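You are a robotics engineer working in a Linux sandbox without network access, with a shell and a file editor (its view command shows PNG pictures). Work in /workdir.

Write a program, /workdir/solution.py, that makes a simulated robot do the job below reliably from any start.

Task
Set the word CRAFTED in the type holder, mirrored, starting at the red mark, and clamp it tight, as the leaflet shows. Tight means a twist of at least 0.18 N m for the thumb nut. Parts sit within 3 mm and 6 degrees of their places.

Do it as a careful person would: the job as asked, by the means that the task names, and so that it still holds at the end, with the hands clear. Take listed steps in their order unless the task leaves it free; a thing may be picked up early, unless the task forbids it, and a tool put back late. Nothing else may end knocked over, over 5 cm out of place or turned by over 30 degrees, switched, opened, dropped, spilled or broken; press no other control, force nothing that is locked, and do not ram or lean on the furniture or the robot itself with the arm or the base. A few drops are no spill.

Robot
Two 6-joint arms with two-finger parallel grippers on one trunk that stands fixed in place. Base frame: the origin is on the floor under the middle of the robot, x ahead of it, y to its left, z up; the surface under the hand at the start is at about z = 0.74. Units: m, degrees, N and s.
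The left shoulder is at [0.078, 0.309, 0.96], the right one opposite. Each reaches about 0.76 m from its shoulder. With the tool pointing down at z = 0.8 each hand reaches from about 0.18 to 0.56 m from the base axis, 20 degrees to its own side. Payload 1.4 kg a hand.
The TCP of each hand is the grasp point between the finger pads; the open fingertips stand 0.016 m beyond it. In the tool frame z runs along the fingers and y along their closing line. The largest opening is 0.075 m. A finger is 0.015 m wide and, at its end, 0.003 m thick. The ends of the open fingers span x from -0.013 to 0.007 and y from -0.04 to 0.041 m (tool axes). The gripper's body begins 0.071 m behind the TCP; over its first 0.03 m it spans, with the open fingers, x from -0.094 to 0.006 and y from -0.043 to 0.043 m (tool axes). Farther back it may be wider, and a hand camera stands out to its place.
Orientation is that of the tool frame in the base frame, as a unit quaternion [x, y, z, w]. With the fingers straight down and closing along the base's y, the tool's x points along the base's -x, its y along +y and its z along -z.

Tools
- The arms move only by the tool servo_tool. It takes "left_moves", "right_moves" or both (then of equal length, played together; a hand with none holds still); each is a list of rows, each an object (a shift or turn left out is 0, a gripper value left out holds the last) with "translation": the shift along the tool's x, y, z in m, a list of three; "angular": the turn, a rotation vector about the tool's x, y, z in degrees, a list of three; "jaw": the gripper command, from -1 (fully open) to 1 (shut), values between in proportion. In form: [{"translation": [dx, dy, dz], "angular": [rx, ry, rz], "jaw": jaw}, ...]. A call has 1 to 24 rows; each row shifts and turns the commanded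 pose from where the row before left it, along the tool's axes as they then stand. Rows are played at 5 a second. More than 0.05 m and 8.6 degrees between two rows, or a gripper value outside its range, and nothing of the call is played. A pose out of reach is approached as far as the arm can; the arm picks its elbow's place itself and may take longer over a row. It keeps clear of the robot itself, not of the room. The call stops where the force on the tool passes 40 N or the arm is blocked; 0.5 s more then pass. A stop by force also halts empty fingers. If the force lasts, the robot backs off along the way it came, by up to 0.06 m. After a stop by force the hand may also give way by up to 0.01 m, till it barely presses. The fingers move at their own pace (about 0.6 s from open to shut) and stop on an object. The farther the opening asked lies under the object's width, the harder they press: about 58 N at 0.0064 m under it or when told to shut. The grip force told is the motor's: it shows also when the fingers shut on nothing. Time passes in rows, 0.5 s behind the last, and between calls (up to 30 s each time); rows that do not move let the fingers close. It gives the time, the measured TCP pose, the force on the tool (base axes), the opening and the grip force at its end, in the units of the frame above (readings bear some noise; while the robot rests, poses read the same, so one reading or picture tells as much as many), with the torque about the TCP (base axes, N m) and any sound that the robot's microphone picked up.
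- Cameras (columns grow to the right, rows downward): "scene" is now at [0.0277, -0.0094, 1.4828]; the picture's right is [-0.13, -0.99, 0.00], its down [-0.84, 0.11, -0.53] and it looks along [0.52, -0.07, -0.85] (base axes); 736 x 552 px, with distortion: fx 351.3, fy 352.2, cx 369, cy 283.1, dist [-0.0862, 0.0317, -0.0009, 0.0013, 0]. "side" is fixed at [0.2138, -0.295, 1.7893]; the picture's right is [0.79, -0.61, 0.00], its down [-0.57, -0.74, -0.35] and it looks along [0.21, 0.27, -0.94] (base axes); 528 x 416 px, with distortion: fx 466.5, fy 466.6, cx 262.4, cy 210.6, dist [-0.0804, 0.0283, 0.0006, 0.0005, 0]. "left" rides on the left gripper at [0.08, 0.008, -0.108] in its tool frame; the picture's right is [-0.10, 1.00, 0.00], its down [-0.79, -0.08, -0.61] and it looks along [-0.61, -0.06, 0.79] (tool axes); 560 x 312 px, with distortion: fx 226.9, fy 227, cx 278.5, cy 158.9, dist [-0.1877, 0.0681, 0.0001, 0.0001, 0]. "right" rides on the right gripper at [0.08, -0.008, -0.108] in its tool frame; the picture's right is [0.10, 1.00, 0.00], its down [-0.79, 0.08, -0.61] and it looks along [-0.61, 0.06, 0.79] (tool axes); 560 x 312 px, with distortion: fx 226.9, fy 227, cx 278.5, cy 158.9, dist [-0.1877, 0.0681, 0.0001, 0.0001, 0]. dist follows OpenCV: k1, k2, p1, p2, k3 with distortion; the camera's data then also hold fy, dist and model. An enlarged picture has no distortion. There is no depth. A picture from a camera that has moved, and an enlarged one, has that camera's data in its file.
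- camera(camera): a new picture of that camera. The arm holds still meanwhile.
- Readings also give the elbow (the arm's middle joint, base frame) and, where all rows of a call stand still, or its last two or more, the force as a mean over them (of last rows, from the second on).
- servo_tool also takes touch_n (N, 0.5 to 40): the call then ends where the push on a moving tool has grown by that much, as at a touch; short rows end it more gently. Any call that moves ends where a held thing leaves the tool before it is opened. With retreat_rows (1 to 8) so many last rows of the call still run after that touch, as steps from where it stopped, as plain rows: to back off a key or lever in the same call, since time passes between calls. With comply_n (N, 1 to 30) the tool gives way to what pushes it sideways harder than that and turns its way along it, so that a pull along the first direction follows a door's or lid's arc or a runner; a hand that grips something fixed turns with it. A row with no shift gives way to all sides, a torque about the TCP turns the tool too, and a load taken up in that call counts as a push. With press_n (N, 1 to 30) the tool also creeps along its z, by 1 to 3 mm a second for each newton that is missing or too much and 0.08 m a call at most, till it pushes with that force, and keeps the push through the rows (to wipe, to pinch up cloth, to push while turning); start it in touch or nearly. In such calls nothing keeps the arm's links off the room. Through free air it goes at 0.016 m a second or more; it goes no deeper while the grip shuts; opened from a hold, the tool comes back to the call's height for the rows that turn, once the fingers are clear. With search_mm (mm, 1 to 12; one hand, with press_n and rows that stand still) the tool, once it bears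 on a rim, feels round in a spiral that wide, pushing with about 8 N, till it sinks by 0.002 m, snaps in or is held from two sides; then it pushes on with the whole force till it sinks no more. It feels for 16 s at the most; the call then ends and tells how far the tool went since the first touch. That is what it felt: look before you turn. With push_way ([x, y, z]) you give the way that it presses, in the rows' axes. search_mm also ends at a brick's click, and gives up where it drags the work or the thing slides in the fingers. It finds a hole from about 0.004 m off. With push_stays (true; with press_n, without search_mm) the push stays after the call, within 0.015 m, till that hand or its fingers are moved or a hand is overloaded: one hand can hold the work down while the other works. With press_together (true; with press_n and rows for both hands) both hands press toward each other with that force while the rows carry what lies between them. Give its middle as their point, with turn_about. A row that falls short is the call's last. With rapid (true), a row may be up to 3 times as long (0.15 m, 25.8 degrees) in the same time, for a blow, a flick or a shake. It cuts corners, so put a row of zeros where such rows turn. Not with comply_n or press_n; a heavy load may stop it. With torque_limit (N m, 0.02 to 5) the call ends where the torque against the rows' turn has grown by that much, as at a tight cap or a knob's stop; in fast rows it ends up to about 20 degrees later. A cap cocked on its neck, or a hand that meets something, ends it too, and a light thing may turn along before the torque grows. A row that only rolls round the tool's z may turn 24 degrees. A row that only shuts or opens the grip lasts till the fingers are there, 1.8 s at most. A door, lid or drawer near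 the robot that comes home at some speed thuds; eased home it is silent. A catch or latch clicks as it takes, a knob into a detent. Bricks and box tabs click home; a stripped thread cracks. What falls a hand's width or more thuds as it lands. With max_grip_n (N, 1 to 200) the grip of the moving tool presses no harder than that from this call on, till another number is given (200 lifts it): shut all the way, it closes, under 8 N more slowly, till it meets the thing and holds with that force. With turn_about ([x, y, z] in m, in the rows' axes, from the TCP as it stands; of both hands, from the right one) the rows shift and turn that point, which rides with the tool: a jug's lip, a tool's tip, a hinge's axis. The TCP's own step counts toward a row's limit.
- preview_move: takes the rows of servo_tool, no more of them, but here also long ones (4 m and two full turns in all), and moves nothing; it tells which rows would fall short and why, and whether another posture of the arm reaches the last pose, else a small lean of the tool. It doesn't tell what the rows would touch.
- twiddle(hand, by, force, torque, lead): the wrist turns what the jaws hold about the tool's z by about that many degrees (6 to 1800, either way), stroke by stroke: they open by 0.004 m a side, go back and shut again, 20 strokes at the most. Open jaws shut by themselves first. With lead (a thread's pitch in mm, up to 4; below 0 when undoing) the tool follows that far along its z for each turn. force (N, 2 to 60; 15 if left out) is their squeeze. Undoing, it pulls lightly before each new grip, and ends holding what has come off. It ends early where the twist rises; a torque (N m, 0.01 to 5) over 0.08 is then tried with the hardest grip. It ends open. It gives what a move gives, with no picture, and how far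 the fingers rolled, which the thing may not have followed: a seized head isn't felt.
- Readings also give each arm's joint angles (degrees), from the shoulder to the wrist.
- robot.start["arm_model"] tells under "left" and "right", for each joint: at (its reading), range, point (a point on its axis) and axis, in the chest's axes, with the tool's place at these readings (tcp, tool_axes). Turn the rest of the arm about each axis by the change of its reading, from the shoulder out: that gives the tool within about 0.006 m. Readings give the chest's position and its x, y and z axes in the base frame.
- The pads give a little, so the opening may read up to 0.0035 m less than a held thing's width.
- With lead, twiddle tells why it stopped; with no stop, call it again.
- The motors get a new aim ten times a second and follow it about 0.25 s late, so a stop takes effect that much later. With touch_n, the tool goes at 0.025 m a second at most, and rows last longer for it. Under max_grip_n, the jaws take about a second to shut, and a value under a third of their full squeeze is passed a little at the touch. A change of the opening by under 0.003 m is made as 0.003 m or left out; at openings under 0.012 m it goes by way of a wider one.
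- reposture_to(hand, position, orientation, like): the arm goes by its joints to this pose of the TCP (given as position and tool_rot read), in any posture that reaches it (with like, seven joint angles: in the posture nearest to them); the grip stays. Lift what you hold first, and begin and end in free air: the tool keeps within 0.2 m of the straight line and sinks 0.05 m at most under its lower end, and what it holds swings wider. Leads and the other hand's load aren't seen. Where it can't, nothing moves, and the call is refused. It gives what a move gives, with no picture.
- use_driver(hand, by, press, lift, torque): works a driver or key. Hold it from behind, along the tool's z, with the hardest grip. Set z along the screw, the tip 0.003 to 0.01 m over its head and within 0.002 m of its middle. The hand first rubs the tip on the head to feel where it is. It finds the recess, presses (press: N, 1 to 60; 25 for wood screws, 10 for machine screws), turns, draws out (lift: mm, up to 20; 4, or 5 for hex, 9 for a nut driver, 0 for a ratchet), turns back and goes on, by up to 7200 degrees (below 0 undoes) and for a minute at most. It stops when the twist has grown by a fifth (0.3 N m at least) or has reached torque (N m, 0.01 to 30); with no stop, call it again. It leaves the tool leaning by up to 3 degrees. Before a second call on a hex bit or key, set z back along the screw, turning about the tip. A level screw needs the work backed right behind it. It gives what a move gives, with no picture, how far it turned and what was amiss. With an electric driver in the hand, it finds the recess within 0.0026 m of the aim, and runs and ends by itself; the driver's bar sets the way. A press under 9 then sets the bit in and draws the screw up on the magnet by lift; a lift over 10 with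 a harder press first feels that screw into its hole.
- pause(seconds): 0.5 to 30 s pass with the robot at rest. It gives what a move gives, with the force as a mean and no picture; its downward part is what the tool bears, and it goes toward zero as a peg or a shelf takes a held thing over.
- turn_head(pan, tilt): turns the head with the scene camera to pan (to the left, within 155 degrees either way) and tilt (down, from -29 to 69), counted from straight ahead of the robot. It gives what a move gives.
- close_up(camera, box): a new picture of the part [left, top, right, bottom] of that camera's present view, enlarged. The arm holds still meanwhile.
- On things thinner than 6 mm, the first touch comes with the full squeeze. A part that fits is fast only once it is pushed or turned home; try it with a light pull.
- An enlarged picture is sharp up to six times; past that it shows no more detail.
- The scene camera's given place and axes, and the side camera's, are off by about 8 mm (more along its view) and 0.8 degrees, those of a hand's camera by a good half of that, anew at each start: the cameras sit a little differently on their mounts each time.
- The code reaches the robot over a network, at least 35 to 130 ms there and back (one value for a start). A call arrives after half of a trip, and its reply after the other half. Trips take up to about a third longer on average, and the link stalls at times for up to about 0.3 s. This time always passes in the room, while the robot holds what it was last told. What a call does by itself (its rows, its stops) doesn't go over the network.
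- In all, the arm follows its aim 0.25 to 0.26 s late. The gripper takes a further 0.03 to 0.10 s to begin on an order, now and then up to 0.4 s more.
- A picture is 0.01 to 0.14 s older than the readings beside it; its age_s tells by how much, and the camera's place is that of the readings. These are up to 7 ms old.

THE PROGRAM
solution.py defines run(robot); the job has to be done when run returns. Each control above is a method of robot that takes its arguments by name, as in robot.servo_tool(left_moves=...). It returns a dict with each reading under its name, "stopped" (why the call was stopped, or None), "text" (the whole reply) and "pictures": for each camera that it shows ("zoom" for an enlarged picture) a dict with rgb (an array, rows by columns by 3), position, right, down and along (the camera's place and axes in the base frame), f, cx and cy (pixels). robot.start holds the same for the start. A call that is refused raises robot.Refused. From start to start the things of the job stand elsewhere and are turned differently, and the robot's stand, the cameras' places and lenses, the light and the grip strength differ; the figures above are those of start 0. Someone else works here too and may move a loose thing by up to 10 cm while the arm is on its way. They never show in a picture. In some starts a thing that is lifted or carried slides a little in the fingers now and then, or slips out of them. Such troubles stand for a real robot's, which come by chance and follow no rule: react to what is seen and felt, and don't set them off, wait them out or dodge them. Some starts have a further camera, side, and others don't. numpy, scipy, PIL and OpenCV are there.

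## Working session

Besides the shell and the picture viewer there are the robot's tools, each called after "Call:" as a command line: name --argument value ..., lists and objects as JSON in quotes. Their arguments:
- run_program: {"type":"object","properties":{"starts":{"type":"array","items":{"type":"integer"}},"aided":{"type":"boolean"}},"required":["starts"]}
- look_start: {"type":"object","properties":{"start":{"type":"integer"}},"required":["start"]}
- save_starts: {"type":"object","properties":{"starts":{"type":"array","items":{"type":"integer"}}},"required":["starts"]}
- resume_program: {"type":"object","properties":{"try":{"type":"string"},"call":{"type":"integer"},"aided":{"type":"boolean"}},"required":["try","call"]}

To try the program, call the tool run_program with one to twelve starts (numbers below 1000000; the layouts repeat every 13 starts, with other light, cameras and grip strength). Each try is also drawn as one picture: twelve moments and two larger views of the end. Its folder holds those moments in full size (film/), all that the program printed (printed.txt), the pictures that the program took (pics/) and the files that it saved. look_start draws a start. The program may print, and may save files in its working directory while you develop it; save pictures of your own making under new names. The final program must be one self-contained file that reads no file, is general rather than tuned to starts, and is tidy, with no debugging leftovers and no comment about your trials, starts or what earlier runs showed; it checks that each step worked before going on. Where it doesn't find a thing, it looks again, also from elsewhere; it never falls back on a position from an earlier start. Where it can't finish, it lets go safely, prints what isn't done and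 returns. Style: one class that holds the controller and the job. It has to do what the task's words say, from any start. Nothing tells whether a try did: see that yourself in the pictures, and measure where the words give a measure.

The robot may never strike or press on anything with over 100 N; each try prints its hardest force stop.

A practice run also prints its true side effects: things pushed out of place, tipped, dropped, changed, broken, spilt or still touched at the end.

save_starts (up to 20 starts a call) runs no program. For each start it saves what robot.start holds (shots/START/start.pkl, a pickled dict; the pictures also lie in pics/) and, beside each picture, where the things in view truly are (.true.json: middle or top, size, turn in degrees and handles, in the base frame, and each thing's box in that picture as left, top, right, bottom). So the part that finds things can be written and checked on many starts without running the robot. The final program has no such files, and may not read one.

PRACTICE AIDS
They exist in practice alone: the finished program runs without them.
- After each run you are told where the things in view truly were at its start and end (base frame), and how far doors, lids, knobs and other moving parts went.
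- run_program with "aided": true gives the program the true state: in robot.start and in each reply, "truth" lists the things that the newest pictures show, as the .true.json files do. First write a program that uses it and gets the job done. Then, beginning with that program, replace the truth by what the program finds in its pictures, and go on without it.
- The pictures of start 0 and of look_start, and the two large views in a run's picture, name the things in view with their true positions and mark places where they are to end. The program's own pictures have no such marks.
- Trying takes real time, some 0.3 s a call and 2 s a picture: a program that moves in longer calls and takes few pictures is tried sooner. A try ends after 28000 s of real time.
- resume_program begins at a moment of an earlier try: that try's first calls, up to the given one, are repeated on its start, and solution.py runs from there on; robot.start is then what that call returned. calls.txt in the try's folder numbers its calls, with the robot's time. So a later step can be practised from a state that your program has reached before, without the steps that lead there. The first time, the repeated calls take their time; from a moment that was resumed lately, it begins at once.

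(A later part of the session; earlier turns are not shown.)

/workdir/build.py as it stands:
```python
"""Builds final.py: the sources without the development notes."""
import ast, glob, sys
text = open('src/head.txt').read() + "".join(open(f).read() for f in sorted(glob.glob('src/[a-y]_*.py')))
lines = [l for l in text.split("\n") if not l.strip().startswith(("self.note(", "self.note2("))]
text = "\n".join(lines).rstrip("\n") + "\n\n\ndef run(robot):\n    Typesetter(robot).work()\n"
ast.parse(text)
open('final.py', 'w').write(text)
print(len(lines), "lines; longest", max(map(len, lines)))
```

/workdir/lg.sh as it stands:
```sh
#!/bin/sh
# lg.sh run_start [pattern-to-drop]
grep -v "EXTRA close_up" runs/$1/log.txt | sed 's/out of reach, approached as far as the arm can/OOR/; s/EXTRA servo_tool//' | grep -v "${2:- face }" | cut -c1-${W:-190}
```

```bash
cd /workdir; cp final_v2.py solution.py; W=165 ./lg.sh $(ls runs | tail -n 1) | grep -v " row \| survey \| stud " | head -n 150
```

```text
[2 t1056] DROP 0 12 30 -8 0
[15 t1084] plate 0.87 0.74 0.74
[16 t1084] PLATE False ([0.474, -0.004, 0.742], -95, 0) [([0.474, -0.008, 0.742], -96.0, 0)]
[16 t1084] advance plate upright right direct [23.0, 50.0, 91.0, 19.0, 35.0, -57.0]
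[19 t1096] MOVED clamp plate [-98. 248. -14.]
Looking again, as something stops the hand above the plate.
[26 t1112] PLATE False ([0.474, -0.003, 0.74], -95, 0) [([0.474, -0.008, 0.742], -96.0, 0)]
[26 t1112] advance plate upright right (array([ 0.58, -0.25]), -85) [46.0, 69.0, 52.0, 38.0, -26.0, 43.0]
[32 t1128] take plate [ 1.2 -0.5  0.3]
[50 t1158] plate 0.86 0.754 0.745
[51 t1158] PLATE False ([0.575, -0.253, 0.756], -85, 0) [([0.572, -0.257, 0.756], -85.0, 0)]
[51 t1158] advance plate upright right direct [-2.0, 74.0, 37.0, 73.0, 36.0, -101.0]
[57 t1176] take plate [-1.3 -1.1  0.3]
[71 t1198] plate 0.46 0.754 0.745
[72 t1198] plate fallen 0.88 [0.584, -0.156, 0.751] 17
[72 t1198] PLATE False ([0.584, -0.156, 0.753], -91, 17) [([0.583, -0.16, 0.753], -91.0, 17)]
[72 t1198] advance plate upright right (array([ 0.58, -0.25]), -85) [7.0, 65.0, 53.0, 47.0, -4.0, 4.0]
[77 t1236] take plate [-1.7 -0.2  0.8]
[93 t1258] plate 0.87 0.754 0.745
[93 t1258] PLATE False ([0.576, -0.252, 0.756], -85, 0) [([0.573, -0.256, 0.756], -86.0, 0)]
[93 t1258] advance plate upright right direct [-2.0, 74.0, 36.0, 73.0, 36.0, -100.0]
[99 t1276] take plate [ 0.  -0.5  1.1]
[106 t1288] DROP 2 -8 25 3 1
[113 t1301] plate fallen 0.76 [0.53, 0.027, 0.773] 36
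[114 t1301] PLATE False ([0.529, 0.027, 0.774], -90, 36) [([0.528, 0.023, 0.776], -91.0, 40)]
[114 t1301] advance plate upright right (array([ 0.58, -0.25]), -85) [50.0, 66.0, 67.0, 2.0, -42.0, 27.0]
[120 t1336] take plate [ 0.7 -0.5  0.8]
[136 t1358] plate 0.86 0.754 0.745
[136 t1358] PLATE False ([0.575, -0.251, 0.756], -85, 0) [([0.572, -0.255, 0.756], -86.0, 0)]
[136 t1358] advance plate upright right direct [-2.0, 74.0, 38.0, 73.0, 35.0, -101.0]
[144 t1384] take plate [-0.  -0.3  1.4]
[150 t1402] take plate [ 0.4 -0.8  1.6]
[152 t1406] take plate [0.3 0.1 0.6]
[159 t1418] DROP 0 -14 30 8 0
[167 t1432] plate 0.86 0.74 0.74
[167 t1432] PLATE False ([0.474, 0.029, 0.742], -89, 0) [([0.475, 0.025, 0.742], -90.0, 0)]
[167 t1432] advance plate upright left direct [-28.0, 52.0, 82.0, 30.0, -25.0, 59.0]
[174 t1454] take plate [-0.  -0.3  0.8]
[183 t1473] DROP -5 4 40 0 -3
[192 t1490] plate 0.89 0.74 0.74
[192 t1490] PLATE False ([0.465, 0.042, 0.742], -93, 0) [([0.466, 0.038, 0.742], -93.0, 0)]
[192 t1490] advance plate upright left direct [-27.0, 50.0, 87.0, 27.0, -30.0, 63.0]
[199 t1511] take plate [-0.6  1.1  0.7]
[206 t1524] DROP 120 12 24 0 3
[217 t1546] plate 0.66 0.74 0.745
[218 t1546] plate fallen 0.84 [0.468, -0.046, 0.744] 2
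[218 t1546] PLATE False ([0.468, -0.046, 0.746], -89, 2) [([0.468, -0.05, 0.745], -90.0, 2)]
[218 t1546] advance plate upright left direct [-37.0, 59.0, 70.0, 27.0, -26.0, 48.0]
[225 t1597] take plate [-0.7  0.2  0.5]
[233 t1613] DROP 60 5 20 0 4
[244 t1634] plate 0.39 0.74 0.753
[245 t1634] plate fallen 0.82 [0.49, -0.005, 0.753] 45
[245 t1634] PLATE False ([0.489, -0.005, 0.754], -94, 45) [([0.489, -0.009, 0.754], -95.0, 42)]
[245 t1634] advance plate upright left (array([0.44, 0.  ]), -93) [-35.0, 40.0, 118.0, -24.0, 24.0, -20.0]
[255 t1696] take plate [ 0.9 -0.2  2.4]
[257 t1699] take plate [0.3 0.2 1.1]
[275 t1732] plate 0.89 0.74 0.74
[275 t1732] PLATE False ([0.435, 0.002, 0.742], -93, 0) [([0.435, -0.002, 0.742], -93.0, 0)]
[275 t1732] advance plate upright left direct [-33.0, 48.0, 91.0, 21.0, -28.0, 55.0]
[281 t1751] take plate [0.1 0.7 0.7]
[288 t1763] DROP 0 0 30 -6 0
[301 t1794] plate 0.88 0.74 0.74
[301 t1794] PLATE False ([0.477, 0.049, 0.742], -92, 0) [([0.477, 0.045, 0.742], -93.0, 0)]
[301 t1794] advance plate upright left direct [-25.0, 51.0, 82.0, 36.0, -22.0, 66.0]
Looking again, as something stops the hand above the plate.
[313 t1829] PLATE False ([0.477, 0.049, 0.743], -92, 0) [([0.477, 0.045, 0.742], -93.0, 0)]
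[313 t1829] advance plate upright left direct [-26.0, 52.0, 81.0, 36.0, -21.0, 65.0]
Looking again, as something stops the hand above the plate.
[323 t1856] PLATE False ([0.477, 0.049, 0.742], -92, 0) [([0.477, 0.045, 0.742], -93.0, 0)]
[323 t1856] advance plate upright left direct [-21.0, 50.0, 88.0, 29.0, -32.0, 68.0]
[333 t1887] take plate [0.2 0.1 0.2]
[344 t1911] line_up plate [-0.3  1.2 16.6 -0.2  0.2  0.2]
[349 t1926] line_up plate [ 0.   1.  11.3  0.2  0.1 -0. ]
[351 t1931] line_up plate [ 0.5  0.2 11.2  0.2  0.1 -0.1]
[355 t1945] held plate ok 0.8 [-1.4  0.1 -1.5 -0.2 -3.2 -0.1]
[355 t1945] wriggled [ 0.9 -0.  -1.   0.3 -2.7 -0.1]
[363 t1959] PLATE True ([0.537, 0.027, 0.764], -93, 0) [([0.536, 0.023, 0.764], -94.0, 0)]
[364 t1959] end c(51,1,25) r(36,1,25) a(19,0,25) f(5,0,25) t(-8,0,25) e(-22,0,25) d(-37,0,25) spacer(-51,0,22) plate(0,0,24)
```

```bash
cd /workdir && ls && python3 build.py && wc -l final.py && diff final.py final_v2.py | head -200
```

```text
__pycache__
a.txt
all.py
arm.pkl
b.txt
base0.py
build.py
dev.py
ed.py
exp.py
exp_drop.py
exp_drop2.py
exp_fall.tpl
exp_falls.tpl
exp_full.py
exp_hold.py
exp_plate.tpl
exp_res.py
exp_res.tpl
exp_sp.tpl
exp_tight.py
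exp_tmp.py
exp_wig.tpl
exp_wig2.py
exp_wig3.py
exp_wig4.tpl
final.py
final_v1.py
final_v2.py
he.pkl
kin0.py
lg.sh
m.png
m1.py
m2.py
m3.py
m4.py
m5.py
m6.py
m7.py
m8.py
m9.py
mk.sh
mkf.sh
mkfs.sh
mkp.sh
mkr.sh
mkw.sh
mon.txt
mont.py
pics
plot.py
runs
shots
solution.py
src
src_v1
src_v2
src_v3
src_v4
src_v5
src_v6
src_v7
src_v8
src_v9
start0
t1.py
t10.py
t11.py
t12.py
t13.py
t14.py
t15.py
t16.py
t17.py
t18.py
t19.py
t2.py
t20.py
t21.py
t22.py
t23.py
t24.py
t25.py
t26.py
t27.py
t28.py
t3.py
t4.py
t5.py
t6.py
t7.py
t8.py
t9.py
t_plan.py
t_survey.py
tl.py
tru.py
v1.py
v2.py
v3.py
v4.py
v5.py
vw.py
2063 lines; longest 152
2066 final.py
1217,1218c1217,1218
<         if len(self.row) == len(ROW) and (self.plate is None or self.plate.support < 0.66):
<             self.read_plate(sight, close)
---
>         if self.plate is None and len(self.row) == len(ROW):
>             self.read_plate(close)
1290,1291c1290,1292
<     def plate_hints(self, sight):
<         """Close views of the long dark things, each with the pose that the plate would have there; a part of it may lie on the holder."""
---
>     def find_plate(self, sight):
>         """Find the plate on its rails or elsewhere on the table; a part of it may lie on the holder."""
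>         form, self.plate, self.plate_on = plate_shape(), None, False
1295,1313c1296,1302
<             sight.close_views.append(sight.closer([*middle, TABLE + 0.016]))
<             yield sight.close_views[-1], flat([*middle, TABLE + 0.016], wrap(bar.yaw + 90, 180) - 90)
< 
<     def rested(self, view, T):
<         """The lowest pose on the same line of sight as T at which the plate cuts through nothing."""
<         poses = np.array([pose(on_plane(view, project(view, T[:3, 3]), TABLE + z), T[:3, :3]) for z in np.arange(100) * MM])
<         points = placed(poses, plate_shape().points[::3])
<         return poses[np.argmax((clearance(points, [self.holder, *self.row, *self.boards]) > -0.0015) & (points[..., 2].min(1) > TABLE - 0.001))]
< 
<     def find_plate(self, sight):
<         """Find the plate lying level on its rails or on the table."""
<         form, self.plate, self.plate_on = plate_shape(), None, False
<         for view, T in self.plate_hints(sight):
<             on_board = clearance(np.array([[[*T[:2, 3], TABLE]]]), self.boards)[0] < 0.005
<             start = pose(on_plane(view, project(view, T[:3, 3]), TABLE + (BOARD + RAILS) * on_board), T[:3, :3])
<             found = locate(view, form, start, spread_of([0.01, 0.01, 0.0001], [0.1, 0.1, 3]), (), 0.015)
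<             if found.support > 0.5 and self.rested(view, found.T)[2, 3] < found.T[2, 3] + 0.002:
<                 self.plate = thing("plate", form, found.T, doubt=spread_of([0.002, 0.002, 0.003], [0.7, 0.7, 1]), support=found.support)
<                 if self.plate_home is None and on_board:
---
>             view = sight.closer([*middle, TABLE + 0.016])
>             sight.close_views.append(view)
>             found = self.fit_plate(view, flat([*middle, TABLE + 0.016], wrap(bar.yaw + 90, 180) - 90))
>             if found.support > 0.5:
>                 level = lean_of(found.T) < 0.5 and found.T[2, 3] < TABLE + 0.018
>                 self.plate = thing("plate", form, found.T, doubt=spread_of([0.002, 0.002, 0.003], [0.7, 0.7, 1]) if level else spread_of(0.004, 3))
>                 if self.plate_home is None and level and found.T[2, 3] > TABLE + BOARD:
1317,1328c1306,1322
<     def fit_fallen(self, view, T):
<         """Fit the plate as it may have fallen near pose T: turned, canted about its length, and with an end raised."""
<         form, covers = plate_shape(), [(item.form, item.T) for item in [self.holder, *self.row]]
<         turned = [T @ pose(R=turn("z", yaw) @ turn("x", cant)) for yaw, cant in product(range(-12, 13, 2), (-25, 0, 35))]
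<         guesses = sorted((best_shift(view, form, start, (), 0.05) for start in turned), key=lambda guess: -guess[0])
<         starts = [pose(guess[:3, 3], turn(view.T[:3, 1], pitch) @ guess[:3, :3] @ turn("x", cant))
<                   for (_, guess), pitch, cant in product(guesses[:4], (0, -12, 12), (-20, 0, 20, 35))]
<         for keep in (12, 4, 1):
<             fits = [fit(view, form, self.rested(view, start), spread_of([0.01, 0.01, 0.002], 8), covers, 0.005, (8, 6, 4, 3, 2, 2)) for start in starts]
<             fits.sort(key=lambda found: -found.support)
<             starts = [found.T for found in fits[:keep]]
<         return fits[0]
---
>     def fit_plate(self, view, T):
>         """Fit the plate in line with pose T: level on its rails or on the table, or else as it may lie on other things."""
>         def rested(start):
>             """The lowest pose on the same line of sight at which the plate cuts through nothing."""
>             poses = np.array([pose(on_plane(view, project(view, start[:3, 3]), TABLE + z), start[:3, :3]) for z in np.arange(45) * MM])
>             points = placed(poses, form.points)
>             return poses[np.argmax((clearance(points, [self.holder, *self.row, *self.boards]) > -0.001) & (points[..., 2].min(1) > TABLE - 0.001))]
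> 
>         form, on_board = plate_shape(), clearance(np.array([[[*T[:2, 3], TABLE]]]), self.boards)[0] < 0.005
>         start = pose(on_plane(view, project(view, T[:3, 3]), TABLE + (BOARD + RAILS) * on_board), T[:3, :3])
>         level = locate(view, form, start, spread_of([0.01, 0.01, 0.0001], [0.1, 0.1, 3]), (), 0.015)
>         cuts = rested(level.T)[2, 3] > level.T[2, 3] + 0.002
>         if level.support > 0.66 and not cuts:
>             return level
>         tilted = locate(view, form, rested(level.T), spread_of([0.015, 0.015, 0.003], 4), (), 0.025)
>         tilted.T = rested(tilted.T)
>         return tilted if cuts or tilted.support > level.support + 0.05 and lean_of(tilted.T) > 1.5 else level
1330,1331c1324,1325
<     def read_plate(self, sight, close):
<         """Find the plate seated on the holder, or else fallen on it or on other things."""
---
>     def read_plate(self, close):
>         """Find the plate seated on the holder or lying askew on it."""
1333,1339c1327,1333
<         if self.plate is None and fit(close, form, seat, spread_of(0.0003, 0.2), covers, reaches=(3, 2, 2)).support > 0.48:
<             self.plate, self.plate_on = thing("plate", form, seat), True
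<             return
<         hints = [(close, seat @ pose([0, -0.01, 0])), *self.plate_hints(sight)]
<         found = max((self.fit_fallen(*hint) for hint in hints), key=lambda result: result.support)
<         if found.support > (self.plate.support + 0.08 if self.plate else 0.62 - 0.01 * self.stalls):
<             self.plate = thing("plate", form, found.T, doubt=spread_of(0.004, 4))
---
>         self.plate_on = fit(close, form, seat, spread_of(0.0003, 0.2), covers, reaches=(3, 2, 2)).support > 0.48
>         if not self.plate_on:
>             starts = [nudged(seat, [0, 0, 0.016, 0, 0, np.radians(angle)]) for angle in range(-12, 13, 6)]
>             askew = max((locate(close, form, T, spread_of([0.02, 0.02, 0.002], [3, 3, 4]), (), 0.04) for T in starts), key=lambda found: found.support)
>             if askew.support < 0.6 - 0.03 * self.stalls:
>                 return
>         self.plate = thing("plate", form, seat if self.plate_on else askew.T, doubt=spread_of([0.004, 0.004, 0.006], [5, 3, 1]))
1630,1632c1624
<         """The move of the plate to its goal, unless it lies on edge. Far away it is taken with a cant, which it may lose in the fingers."""
<         if abs(plate.T[2, 1]) > 0.15:
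<             return None
---
>         """The move of the plate to its goal. Far away it is taken with a cant, which it may lose in the fingers."""
1660c1652
<         ways = list(product((-PLATE_END, PLATE_END), (-90, 90), TILTS[TILTS >= -15]))
---
>         ways = list(product((-PLATE_END, PLATE_END), (-90, 90), TILTS[TILTS >= 10]))
1831d1822
<         push = packed(name)[0, 3] - place[0, 3] + 0.008
1838c1829
<                 self.slide(arm, push)
---
>                 self.slide(arm, 0.006)
1841c1832
<                 self.slide(arm, push)
---
>                 self.slide(arm, packed(name)[0, 3] - place[0, 3] + 0.008)
```

```bash
cd /workdir && sed -n 1,520p final.py
```

```text
"""Sets the word CRAFTED, mirrored, in the type holder and clamps it with the plate and the two thumb nuts.

The head's camera finds the parts; the hands' cameras correct the arms' errors before each grip and each placing.
"""
from contextlib import suppress
from functools import cache, lru_cache
from itertools import product
from types import SimpleNamespace as Record

import cv2
import numpy as np
from numpy.lib.stride_tricks import sliding_window_view
from scipy.linalg import block_diag
from scipy.ndimage import gaussian_filter1d
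from scipy.spatial import ConvexHull
from scipy.spatial.transform import Rotation

MM = 0.001
UP = np.array([0.0, 0.0, 1.0])


# ---------------------------------------------------------------- poses

def pose(p=(0, 0, 0), R=None):
    T = np.eye(4)
    T[:3, 3] = p
    if R is not None:
        T[:3, :3] = R
    return T


def turn(axis, degrees):
    axis = np.eye(3)["xyz".index(axis)] if isinstance(axis, str) else unit(axis)
    return Rotation.from_rotvec(axis * np.radians(degrees)).as_matrix()


def flat(p, yaw):
    return pose(p, turn("z", yaw))


def inv(T):
    return pose(-T[:3, :3].T @ T[:3, 3], T[:3, :3].T)


def apply(T, points):
    return np.asarray(points, float) @ T[:3, :3].T + T[:3, 3]


def placed(poses, points):
    """The points as each of an array of poses places them."""
    return poses[..., None, :3, 3] + points @ np.swapaxes(poses[..., :3, :3], -1, -2)


def shifted(T, by):
    return pose(by) @ T


def unit(v):
    v = np.asarray(v, float)
    return v / np.maximum(np.linalg.norm(v, axis=-1, keepdims=True), 1e-12)


def wrap(degrees, period=360.0):
    return (degrees + period / 2) % period - period / 2


def heading(v):
    return float(np.degrees(np.arctan2(v[1], v[0])))


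def yaw_of(T):
    return heading(T[:3, 0])


def lean_of(T):
    return float(np.degrees(np.arccos(np.clip(T[2, 2], -1, 1))))


def rotvec(R):
    return Rotation.from_matrix(R).as_rotvec()


def gap(A, B):
    """Shift (m) and turn (rad), in the base axes, that lead from pose A to pose B."""
    return np.r_[B[:3, 3] - A[:3, 3], rotvec(B[:3, :3] @ A[:3, :3].T)]


def nudged(T, twist):
    return pose(T[:3, 3] + twist[:3], Rotation.from_rotvec(twist[3:]).as_matrix() @ T[:3, :3])


def apart(A, B):
    """Distance in the table's plane between two poses or points."""
    a, b = (np.asarray(v)[:2, 3] if np.ndim(v) == 2 else np.asarray(v)[:2] for v in (A, B))
    return float(np.linalg.norm(a - b))


# ---------------------------------------------------------------- shapes

def slab(x0, x1, y0, y1, z):
    return [(x, y, z) for x in (x0, x1) for y in (y0, y1)]


def box(x0, x1, y0, y1, z0, z1):
    return slab(x0, x1, y0, y1, z0) + slab(x0, x1, y0, y1, z1)


def ring(x, y, z, r, n=24):
    return [(x + r * np.cos(a), y + r * np.sin(a), z) for a in np.arange(n) * 2 * np.pi / n]


def loop(points):
    return [(p, q) for p, q in zip(points, list(points[1:]) + [points[0]])]


def planes_of(corners):
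    return np.unique(ConvexHull(np.array(corners, float)).equations.round(6), axis=0) * [1, 1, 1, MM]


def shape(solids, marks=(), step=1.0, tones=None, creases=True, veils=()):
    """A rigid thing made of convex solids (corner lists, mm), with points sampled on its edges.

    Marks are further lines on its surface, veils are solids that only hide what lies behind them.
    Solids of one tone show no edge where they are flush.
    """
    lines = []
    for corners in solids:
        hull = ConvexHull(np.array(corners, float))
        for i, others in enumerate(hull.neighbors):
            for k, j in enumerate(others):
                if i < j and hull.equations[i, :3] @ hull.equations[j, :3] < 0.9999:
                    lines.append((*hull.points[np.delete(hull.simplices[i], k)], False))
    lines += [(np.array(p, float), np.array(q, float), True) for p, q in marks]
    points, tangents, marked = [], [], []
    for p, q, mark in lines:
        n = int(round(np.linalg.norm(q - p) / step + 0.2 * mark))
        points += [p + (q - p) * (i + 0.5) / n for i in range(n)]
        tangents += [unit(q - p)] * n
        marked += [mark] * n
    hulls = [planes_of(corners) for corners in [*solids, *veils]]
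    corners = np.concatenate([np.array(c, float) for c in [*solids, *veils]]) * MM
    return Record(hulls=hulls, tones=tones or [0] * len(hulls), corners=corners, creases=creases,
                  points=np.array(points) * MM, tangents=np.array(tangents), marked=np.array(marked))


def joined(parts):
    """One shape out of several (shape, pose) parts."""
    hulls = [planes @ inv(T) for form, T in parts for planes in form.hulls]
    tones = [tone + 10 * k for k, (form, _) in enumerate(parts) for tone in form.tones]
    columns = zip(*[(apply(T, form.corners), apply(T, form.points), form.tangents @ T[:3, :3].T, form.marked) for form, T in parts])
    corners, points, tangents, marked = map(np.concatenate, columns)
    return Record(hulls=hulls, tones=tones, corners=corners, creases=True, points=points, tangents=tangents, marked=marked)


def cast(form, T, origin, rays, margin=0.0):
    """Distance, surface normal and tone where each ray first meets the shape."""
    origin, rays = apply(inv(T), origin), rays @ T[:3, :3]
    depth, normal, tone = np.full(len(rays), np.inf), np.zeros((len(rays), 3)), np.full(len(rays), -1)
    for planes, colour in zip(form.hulls, form.tones):
        slope = rays @ planes[:, :3].T
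        slope[np.abs(slope) < 1e-9] = 1e-9
        t = -(planes[:, :3] @ origin + planes[:, 3] - margin) / slope
        entries = np.where(slope < 0, t, -np.inf)
        enter, leave = entries.max(1), np.where(slope > 0, t, np.inf).min(1)
        hit = (enter < leave) & (enter > 0) & (enter < depth)
        depth[hit], normal[hit], tone[hit] = enter[hit], planes[entries.argmax(1)[hit], :3], colour
    return depth, normal, tone


# ---------------------------------------------------------------- pictures

def camera_pose(picture):
    axes = np.column_stack([picture[k] for k in ("right", "down", "along")])
    return pose(picture["position"], Rotation.from_matrix(axes).as_matrix())


def view_of(picture, T):
    """An enlarged picture (no distortion) taken from camera pose T."""
    rgb = np.asarray(picture["rgb"], np.float32)
    soft = cv2.GaussianBlur(np.sqrt(rgb + 6), (0, 0), 0.9)
    gx, gy = (cv2.Sobel(soft, cv2.CV_32F, *order, scale=0.125) for order in ((1, 0), (0, 1)))
    grain = float(np.median(np.sqrt((gx ** 2).sum(2))))
    return Record(rgb=rgb, soft=soft, gx=gx, gy=gy, grain=grain, T=T, f=float(picture["f"]),
                  centre=np.array([picture["cx"], picture["cy"]], float), size=np.array(rgb.shape[1::-1]))


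def project(view, points):
    local = apply(inv(view.T), points)
    return view.centre + view.f * local[..., :2] / np.maximum(local[..., 2:], 0.01)


def rays_of(view, pixels):
    xy = (np.asarray(pixels, float) - view.centre) / view.f
    return unit(np.concatenate([xy, np.ones_like(xy[..., :1])], -1)) @ view.T[:3, :3].T


def on_plane(view, pixels, z):
    rays = rays_of(view, pixels)
    return view.T[:3, 3] + rays * (z - view.T[2, 3]) / rays[..., 2:]


def inside(view, pixels, border=2):
    return np.all((pixels > border) & (pixels < view.size - 1 - border), -1)


def sample(image, pixels):
    grid = np.asarray(pixels, np.float32)
    flat_grid = grid.reshape(len(grid), -1, 2)
    values = cv2.remap(image, flat_grid[..., 0], flat_grid[..., 1], cv2.INTER_LINEAR, borderMode=cv2.BORDER_REPLICATE)
    return values.reshape(grid.shape[:-1] + image.shape[2:])


def edge_pixels(view, T, points, tangents):
    """Pixels of a shape's edge points, and the edges' normals in the picture."""
    world = apply(T, points)
    pixels = project(view, world)
    along = unit(project(view, world + 1e-4 * tangents @ T[:3, :3].T) - pixels)
    return world, pixels, along[:, ::-1] * [-1, 1]


def visible_edges(view, form, T, covers=()):
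    """Indices of the edge points that show in the view; covers are (shape, pose) pairs that may hide them."""
    world, pixels, normals = edge_pixels(view, T, form.points, form.tangents)
    keep = np.flatnonzero(inside(view, pixels, 4) & (apply(inv(view.T), world)[:, 2] > 0.03))
    eye = view.T[:3, 3]
    pixels, normals, distance = pixels[keep], normals[keep], np.linalg.norm(world[keep] - eye, axis=1)
    straight = rays_of(view, pixels)
    shows = cast(form, T, eye, straight, -0.03 * MM)[0] > distance - 0.3 * MM
    for other, place in covers:
        shows &= cast(other, place, eye, straight, 0.6 * MM)[0] > distance - 2 * MM
    (d1, n1, t1), (d2, n2, t2) = (cast(form, T, eye, rays_of(view, pixels + s * normals)) for s in (-0.6, 0.6))
    step = np.abs(np.minimum(d1, 9) - np.minimum(d2, 9)) > 1.5 * MM + 6 * distance / view.f
    differs = (t1 != t2) | form.creases & (((n1 * n2).sum(1) < 0.87) & (t1 >= 0) | step)
    shows &= differs | form.marked[keep]
    return keep[shows][np.sort(np.unique(np.round(pixels[shows] / 2) @ [1, 4096], return_index=True)[1])]


def balance(normals):
    """Weights of edge points that keep one direction from outvoting the others."""
    weights = 1 / (((normals @ normals[::len(normals) // 100 + 1].T) ** 8).mean(1) + 0.1)
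    return weights / weights.sum()


def edge_strength(view, pixels, normals):
    """From 0 to 1: how clearly the picture has an edge of that direction at each pixel."""
    gx, gy = sample(view.gx, pixels), sample(view.gy, pixels)
    nx, ny = (normals[:, k].reshape((-1,) + (1,) * (gx.ndim - 1)) for k in (0, 1))
    across, along = ((gx * nx + gy * ny) ** 2).sum(-1), ((gy * nx - gx * ny) ** 2).sum(-1)
    return across / (across + 6 * along + (3.5 * view.grain + 0.04) ** 2) * inside(view, pixels, 1)


def best_shift(view, form, T, covers, reach):
    """Slide the shape's edges over the picture by up to reach (m); gives the score and the moved pose."""
    chosen = visible_edges(view, form, T, covers)
    if len(chosen) < 12:
        return 0.0, T
    chosen = chosen[::len(chosen) // 250 + 1]
    world, pixels, normals = edge_pixels(view, T, form.points[chosen], form.tangents[chosen])
    scale = np.median(apply(inv(view.T), world)[:, 2]) / view.f
    radius = reach / scale
    offsets = np.linspace(-radius, radius, 2 * min(int(radius / 1.5) + 1, 40) + 1)
    grid = np.stack(np.meshgrid(offsets, offsets), -1)
    score = np.tensordot(balance(normals), edge_strength(view, pixels[:, None, None] + grid, normals), 1)
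    score = cv2.GaussianBlur(score.astype(np.float32), (0, 0), 0.8) * (1 - 0.08 * (grid ** 2).sum(-1) / radius ** 2)
    best = np.unravel_index(score.argmax(), score.shape)
    return float(score[best]), shifted(T, view.T[:3, :2] @ grid[best] * scale)


def edge_offsets(view, pixels, normals, reach):
    """For each edge point, how far along its normal the picture's edge lies, and how clear it is."""
    steps = np.arange(-reach - 1, reach + 1.1, 0.5)
    along = normals[:, ::-1] * [1, -1]
    line = pixels[:, None] + normals[:, None] * steps[:, None]
    profile = sum(sample(view.soft, line + k * along[:, None]) for k in (-2, 0, 2)) / 3
    slope = np.linalg.norm(gaussian_filter1d(profile, 0.8, axis=1, order=1, mode="nearest"), axis=2) * 2
    clear = slope ** 2 / (slope ** 2 + (2.5 * view.grain + 0.03) ** 2)
    peak = (slope[:, 1:-1] >= slope[:, :-2]) & (slope[:, 1:-1] > slope[:, 2:])
    merit = peak * (clear * slope ** 0.3)[:, 1:-1] * np.exp(-0.5 * (steps[1:-1] / (0.6 * reach)) ** 2)
    rows, best = np.arange(len(pixels)), merit.argmax(1) + 1
    before, at, after = (slope[rows, best + k] for k in (-1, 0, 1))
    fine = np.clip(0.5 * (before - after) / np.minimum(before - 2 * at + after, -1e-9), -1, 1)
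    return steps[best] + 0.5 * fine, clear[rows, best] * (merit.max(1) > 0)


def refine(sights, T, prior, spread, covers=(), reaches=(8, 6, 4, 3, 2, 2)):
    """Fit a rigid group to the edges in pictures; each sight is a view and its (shape, pose in the group) parts.

    prior is the expected pose and spread its uncertainty: a 6 x 6 covariance of gap(prior, T).
    """
    stiffness = np.linalg.inv(spread)
    support, count, information = 0.0, 0, stiffness
    for round_, reach in enumerate(reaches):
        if round_ % 3 == 0:
            chosen = [(view, form, place, visible_edges(view, form, T @ place, list(covers) + [
                (other, T @ at) for other, at in parts if at is not place])) for view, parts in sights for form, place in parts]
        rows, offsets, weights, directions = [], [], [], []
        for view, form, place, index in chosen:
            if len(index):
                world, pixels, normals = edge_pixels(view, T @ place, form.points[index], form.tangents[index])
                offset, clear = edge_offsets(view, pixels, normals, reach)
                depth = apply(inv(view.T), world)[:, 2:]
                pull = np.c_[normals * view.f, -((pixels - view.centre) * normals).sum(1)] / depth @ view.T[:3, :3].T
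                rows.append(np.c_[pull, np.cross(world - T[:3, 3], pull)])
                offsets.append(offset)
                weights.append(clear)
                directions.append(normals)
        if not rows:
            break
        J, offset, clear, normals = map(np.concatenate, (rows, offsets, weights, directions))
        twist, back = np.zeros(6), gap(T, prior)
        for scale in (1.0, 0.6, 0.4, 0.3, 0.3):
            weight = clear / (1 + ((offset - J @ twist) / (scale * reach)) ** 2) ** 2
            weight *= min(1.0, 150 / len(offset)) / (0.35 * reach) ** 2
            information = J.T @ (J * weight[:, None]) + stiffness
            twist = np.linalg.solve(information, J.T @ (weight * offset) + stiffness @ back)
        T = nudged(T, twist)
        support, count = float(clear * np.exp(-0.5 * ((offset - J @ twist) / 0.8) ** 2) @ balance(normals)), len(offset)
    return Record(T=T, support=support, count=count, spread=np.linalg.inv(information))


def spread_of(shift, degrees):
    """Covariance of a pose from its uncertainty in place (m) and in turn, each one number or one for each base axis."""
    return np.diag(np.r_[np.broadcast_to(shift, 3), np.radians(np.broadcast_to(degrees, 3))] ** 2)


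# ---------------------------------------------------------------- the parts (mm)

TABLE = 0.74
BOARD, RAILS = 0.006, 0.008
WORD = "CRAFTED"
SPACER = "spacer"
ROW = [*WORD, SPACER]
WIDTHS = {"C": 14.7, "R": 15.1, "A": 16.7, "F": 12.1, "T": 14.3, "E": 12.6, "D": 15.8, "P": 13.4, "G": 16.1,
          SPACER: 12.0, "brass": 14.5}
HOLDER_END, HOLDER_TOP, SLOT_END, SLOT_FLOOR, STUD_AT, STUD_TOP = 115.15, 21.5, 58.1, 10.0, 97.2, 36.0
RED_MARK = np.array([0.053, -0.028, 0])
PLATE_LENGTH, PLATE_END = 0.2244, 0.0855
HOLES = np.array([(-STUD_AT, 0, 0), (STUD_AT, 0, 0)]) * MM
PLATE_SEAT, PLATE_TOP, THREAD_START, NUT_HEIGHT = 22.0, 26.0, 32.0, 11.0
FLOORS = TABLE + np.array([0.0008, BOARD + 0.0013, HOLDER_TOP * MM + 0.0013])
NUT_OVER = pose([0, 0, NUT_HEIGHT * MM], turn("x", 180))


def bend(x, y, rx, ry, start, end, n=9):
    """Points on a slightly squared ellipse."""
    angles = np.radians(np.linspace(start, end, n))
    c, s = np.cos(angles), np.sin(angles)
    r = (np.abs(c) ** 2.25 + np.abs(s) ** 2.25) ** (-1 / 2.25)
    return list(zip(x + rx * r * c, y + ry * r * s))


def glyph_outlines():
    """The raised faces as they look from above: mirrored. Outlines run anticlockwise, holes clockwise."""
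    return {
        "C": [bend(-0.1, 0, 6.2, 6.4, -155, 151, 24) + bend(-0.3, 0, 3.5, 4.3, 146, -150, 18)],
        "G": [bend(0, 0, 7, 6.4, -145, 154, 24) + bend(-0.1, 0, 4.1, 4.3, 150, -135, 18)
              + [(-4.1, -1.8), (-0.6, -1.8), (-0.6, 0.3), (-6.8, 0.3), (-6.8, -3.7)]],
        "R": [[(6.35, -6.3), (6.35, 6.3)] + bend(-1, 2.6, 4.7, 3.7, 90, 248) + [(-6.3, -6.3), (-3, -6.3), (0.3, -1.45), (3.45, -1.45), (3.45, -6.3)],
              [(3.45, 4.15), (3.45, 0.6)] + bend(-0.3, 2.4, 2.4, 1.78, 270, 90, 7)],
        "P": [[(5.5, -6.3), (5.5, 6.3)] + bend(-0.6, 2.22, 4.9, 4.08, 90, 270) + [(2.65, -1.85), (2.65, -6.3)],
              [(2.65, 4.2), (2.65, 0.2)] + bend(-0.1, 2.2, 2.6, 2, 270, 90, 7)],
        "D": [[(6.7, -6.3), (6.7, 6.3)] + bend(0.9, 0, 7.6, 6.3, 90, 270, 13),
              [(3.85, 4.2), (3.85, -4.2)] + bend(0.9, 0, 4.6, 4.2, 270, 90, 11)],
        "A": [[(7.1, -6.3), (1.7, 6.3), (-1.7, 6.3), (-7.1, -6.3), (-4.2, -6.3), (-2.95, -3.1), (2.95, -3.1), (4.2, -6.3)],
              [(2.2, -1.1), (-2.2, -1.1), (0, 4.3)]],
        "F": [[(4.9, -6.3), (4.9, 6.3), (-4.9, 6.3), (-4.9, 4.2), (2.05, 4.2), (2.05, 0.4), (-4.7, 0.4), (-4.7, -1.7), (2.05, -1.7), (2.05, -6.3)]],
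        "E": [[(5.15, -6.3), (5.15, 6.3), (-4.8, 6.3), (-4.8, 4.2), (2.45, 4.2), (2.45, 1.15), (-4.3, 1.15), (-4.3, -0.95), (2.45, -0.95),
               (2.45, -4.2), (-5.15, -4.2), (-5.15, -6.3)]],
        "T": [[(1.45, -6.3), (1.45, 4.2), (5.9, 4.2), (5.9, 6.3), (-5.9, 6.3), (-5.9, 4.2), (-1.45, 4.2), (-1.45, -6.3)]],
    }


GLYPHS = glyph_outlines()


def packed(name):
    """A piece's pose in the holder when the row is pushed up to the red mark."""
    before = sum(WIDTHS[other] for other in ROW[:ROW.index(name)])
    return pose(np.array([SLOT_END - before - WIDTHS[name] / 2, 0, SLOT_FLOOR]) * MM)


@cache
def piece_shape(name, width=None):
    """A letter or the spacer: x along the row, y away from the reader, z up from its foot."""
    x, top = (width or WIDTHS[name]) / 2, 25.0 if name == SPACER else 27.0
    foot = slab(1 - x, x - 1, -9, 9, 0) + box(-x, x, -10, 10, 1, 12)
    body = box(-x, x, -8, 8, 12, top - 0.8) + slab(0.8 - x, x - 0.8, -7.2, 7.2, top)
    outlines = GLYPHS.get(name, [])
    marks = [line for outline in outlines for line in loop([(u, v, 30) for u, v in outline])]
    veils = [] if name == SPACER else [box(1.4 - x, x - 1.4, -6.2, 6.2, top, 29.6)]
    return shape([foot, body], marks, 0.7, veils=veils)


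@cache
def holder_shape():
    """x runs along the slot towards the red mark."""
    solids = [box(-HOLDER_END, HOLDER_END, -30, 30, 2, SLOT_FLOOR)]
    for s in (-1, 1):
        section = ((10.3, SLOT_FLOOR), (10.3, HOLDER_TOP - 1), (11.3, HOLDER_TOP), (30, HOLDER_TOP), (30, SLOT_FLOOR))
        solids += [box(s * SLOT_END, s * HOLDER_END, -30, 30, SLOT_FLOOR, HOLDER_TOP),
                   [(x, s * y, z) for x in (-SLOT_END, SLOT_END) for y, z in section]]
    studs = [ring(x, 0, HOLDER_TOP, 3, 16) + ring(x, 0, STUD_TOP - 0.6, 3, 16) + ring(x, 0, STUD_TOP, 2.4, 16) for x in (-STUD_AT, STUD_AT)]
    seams = loop([(x * HOLDER_END, y * 30, SLOT_FLOOR + 0.4) for x, y in ((-1, -1), (1, -1), (1, 1), (-1, 1))])
    return shape(solids + studs + [box(44, 62, -32, -20.6, 2, 22.6)], seams, 1.5, [0] * 5 + [1, 1, 2])


@cache
def plate_shape():
    solids = [box(-58.9, 58.9, s * 8.85, s * 19, 0.15, 3.85) for s in (-1, 1)]
    outline = [(58.9, -19), (58.9, 19)] + bend(106.7, 13.5, 5.5, 5.5, 0, 90, 5) + bend(106.7, -13.5, 5.5, 5.5, -90, 0, 5)
    solids += [[(s * x, y, z) for x, y in outline for z in (0.15, 3.85)] for s in (-1, 1)]
    return shape(solids, loop(ring(STUD_AT, 0, 3.9, 3.4, 20)) + loop(ring(-STUD_AT, 0, 3.9, 3.4, 20)), 1.5)


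@cache
def nut_shape():
    rings = [ring(0, 0, z, r, 48) for z, r in ((0, 12.4), (0.8, 13.2), (NUT_HEIGHT - 0.8, 13.2), (NUT_HEIGHT, 12.4))]
    return shape([sum(rings, [])], loop(ring(0, 0, NUT_HEIGHT, 4.05, 24)) + loop(ring(0, 0, 0, 4.05, 24)))


@lru_cache(64)
def finger_shape(opening):
    """Both fingers in the tool frame; only their outline near the tips is used for fitting."""
    solids = []
    for s in (-1, 1):
        def section(x, z, inner, outer):
            return [(x, s * (opening / 2 + y), z) for y in (inner, outer)]
        tip = section(4.8, 15, 0.1, 3.1) + section(0, 16.5, 0.1, 3.1) + section(-9.8, 11.65, 0.1, 3.1)
        middle = section(-28.6, -13.7, 0.35, 7.5) + section(6.5, -13.7, 0.35, 7.5)
        root = section(6.5, -30, 4.3, 14.5) + section(-50, -30, 4.3, 14.5)
        solids += [tip + middle, middle + root, root + section(6.5, -71, 5, 25) + section(-90, -71, 5, 25)]
    form = shape(solids, step=0.7, creases=False)
    near = form.points[:, 2] > -29 * MM
    form.points, form.tangents, form.marked = form.points[near], form.tangents[near], form.marked[near]
    return form


# ---------------------------------------------------------------- finding things in the head's pictures

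PATCH = 0.5 * MM
FACE_ANGLES = np.arange(0, 360, 6)
STANCES = {"upright": np.eye(3), "side": turn("y", 90), "front": turn("y", 98) @ turn("z", 90), "head": turn("y", 180)}
LYING = ("side", "front")


def thing(name, form, T, stance="upright", doubt=spread_of([0.0015, 0.0015, 0.0007], [0.2, 0.2, 2.5]), support=0.0):
    """Something in the room.

    doubt is the covariance of its pose, tried lists the names that were found not to fit it, and the fingertips stay above floor.
    """
    return Record(identity=object(), name=name, form=form, T=T, stance=stance, doubt=doubt, support=support, sure=False, tried=[], floor=FLOORS[0])


def kinds_of(name):
    """The ways in which a thing may rest, as (name, shape, stance). A letter that doesn't stand is just a brass piece of its width."""
    if name == "nut":
        return [(name, nut_shape(), stance) for stance in ("upright", "side")]
    fallen = ("brass", piece_shape("brass", WIDTHS[name])) if name in GLYPHS else (name, piece_shape(name))
    return [(name, piece_shape(name), "upright")] + [(*fallen, stance) for stance in (*LYING, "head")]


def block(name, outline, height, slant=(0, 0)):
    """An obstacle over an outline on the table (m); its top may be shifted by slant."""
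    corners = [(*(p + np.multiply(k, slant)), TABLE + k * height) for p in outline for k in (0, 1)]
    corners = np.array(corners) / MM
    return thing(name, Record(hulls=[planes_of(corners)], tones=[0], corners=corners * MM), pose())


def middle_of(item):
    corners = item.form.corners
    return apply(item.T, (corners.min(0) + corners.max(0)) / 2)


def resting(form, stance, place, yaw):
    """The pose of a shape that rests with its middle over a place on the ground."""
    R = turn("z", yaw) @ stance
    middle = R @ (form.corners.min(0) + form.corners.max(0)) / 2
    return pose([place[0] - middle[0], place[1] - middle[1], place[2] - (form.corners @ R[2]).min()], R)


def materials(view, cloth):
    """Masks of what the picture shows, told by each pixel's colour beside that of the table's cloth."""
    level = np.log(cv2.GaussianBlur(view.rgb, (0, 0), 0.7) + 4) - np.log(cloth + 4)
    warm, cold = level[..., 0] - level[..., 1], level[..., 2] - level[..., 1]
    red = (warm > 0.65) & (cold > -0.35)
    return Record(green=(warm < 0.09) & (np.abs(cold) < 0.09), red=red, brass=(cold < -0.42) & ~red,
                  wood=(warm > 0.2) & (cold < -0.04) & (cold > -0.42) & ~red,
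                  grey=(warm + cold > 0.15) & (cold > 0.03) & ~red, light=level[..., 1])


def morph(mask, operation, size):
    return cv2.morphologyEx(mask.astype(np.uint8), operation, cv2.getStructuringElement(cv2.MORPH_ELLIPSE, (size, size))) > 0


def blobs(mask, least=1):
    """The pixel lists of a mask's connected parts, the largest first."""
    count, labels, stats, _ = cv2.connectedComponentsWithStats(mask.astype(np.uint8))
    order = sorted(range(1, count), key=lambda k: -stats[k, 4])
    return [np.argwhere(labels == k)[:, ::-1].astype(float) for k in order if stats[k, 4] >= least]


def filled(view, pixels, margin=0):
    """The mask of the convex hull of some pixels, widened by margin."""
    mask = np.zeros(view.rgb.shape[:2], np.uint8)
    cv2.fillConvexPoly(mask, cv2.convexHull(np.round(np.clip(pixels, -9000, 9000)).astype(np.int32)), 1)
    return morph(mask, cv2.MORPH_DILATE, 2 * margin + 1)


def silhouette(view, item, margin=0):
    return filled(view, project(view, apply(item.T, item.form.corners)), margin)


def oblong(view, pixels, z):
    """Middle, direction of the long side, length and corners of the rectangle around pixels at height z."""
    rectangle = cv2.minAreaRect((on_plane(view, pixels, z)[:, :2] / MM).astype(np.float32))
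    middle, (a, b), angle = rectangle
    return Record(middle=np.array(middle) * MM, yaw=angle + 90 * (b > a), length=max(a, b) * MM, width=min(a, b) * MM,
                  corners=cv2.boxPoints(rectangle).astype(float) * MM)
```

```bash
cd /workdir && python3 -m pyflakes final.py 2>&1 | head; grep -n "note\|pickle\|open(" final.py | head; grep -n "^class \|^def run" final.py
```

```text
python3.13: No module named pyflakes
892:class Typesetter:
2065:def run(robot):
```

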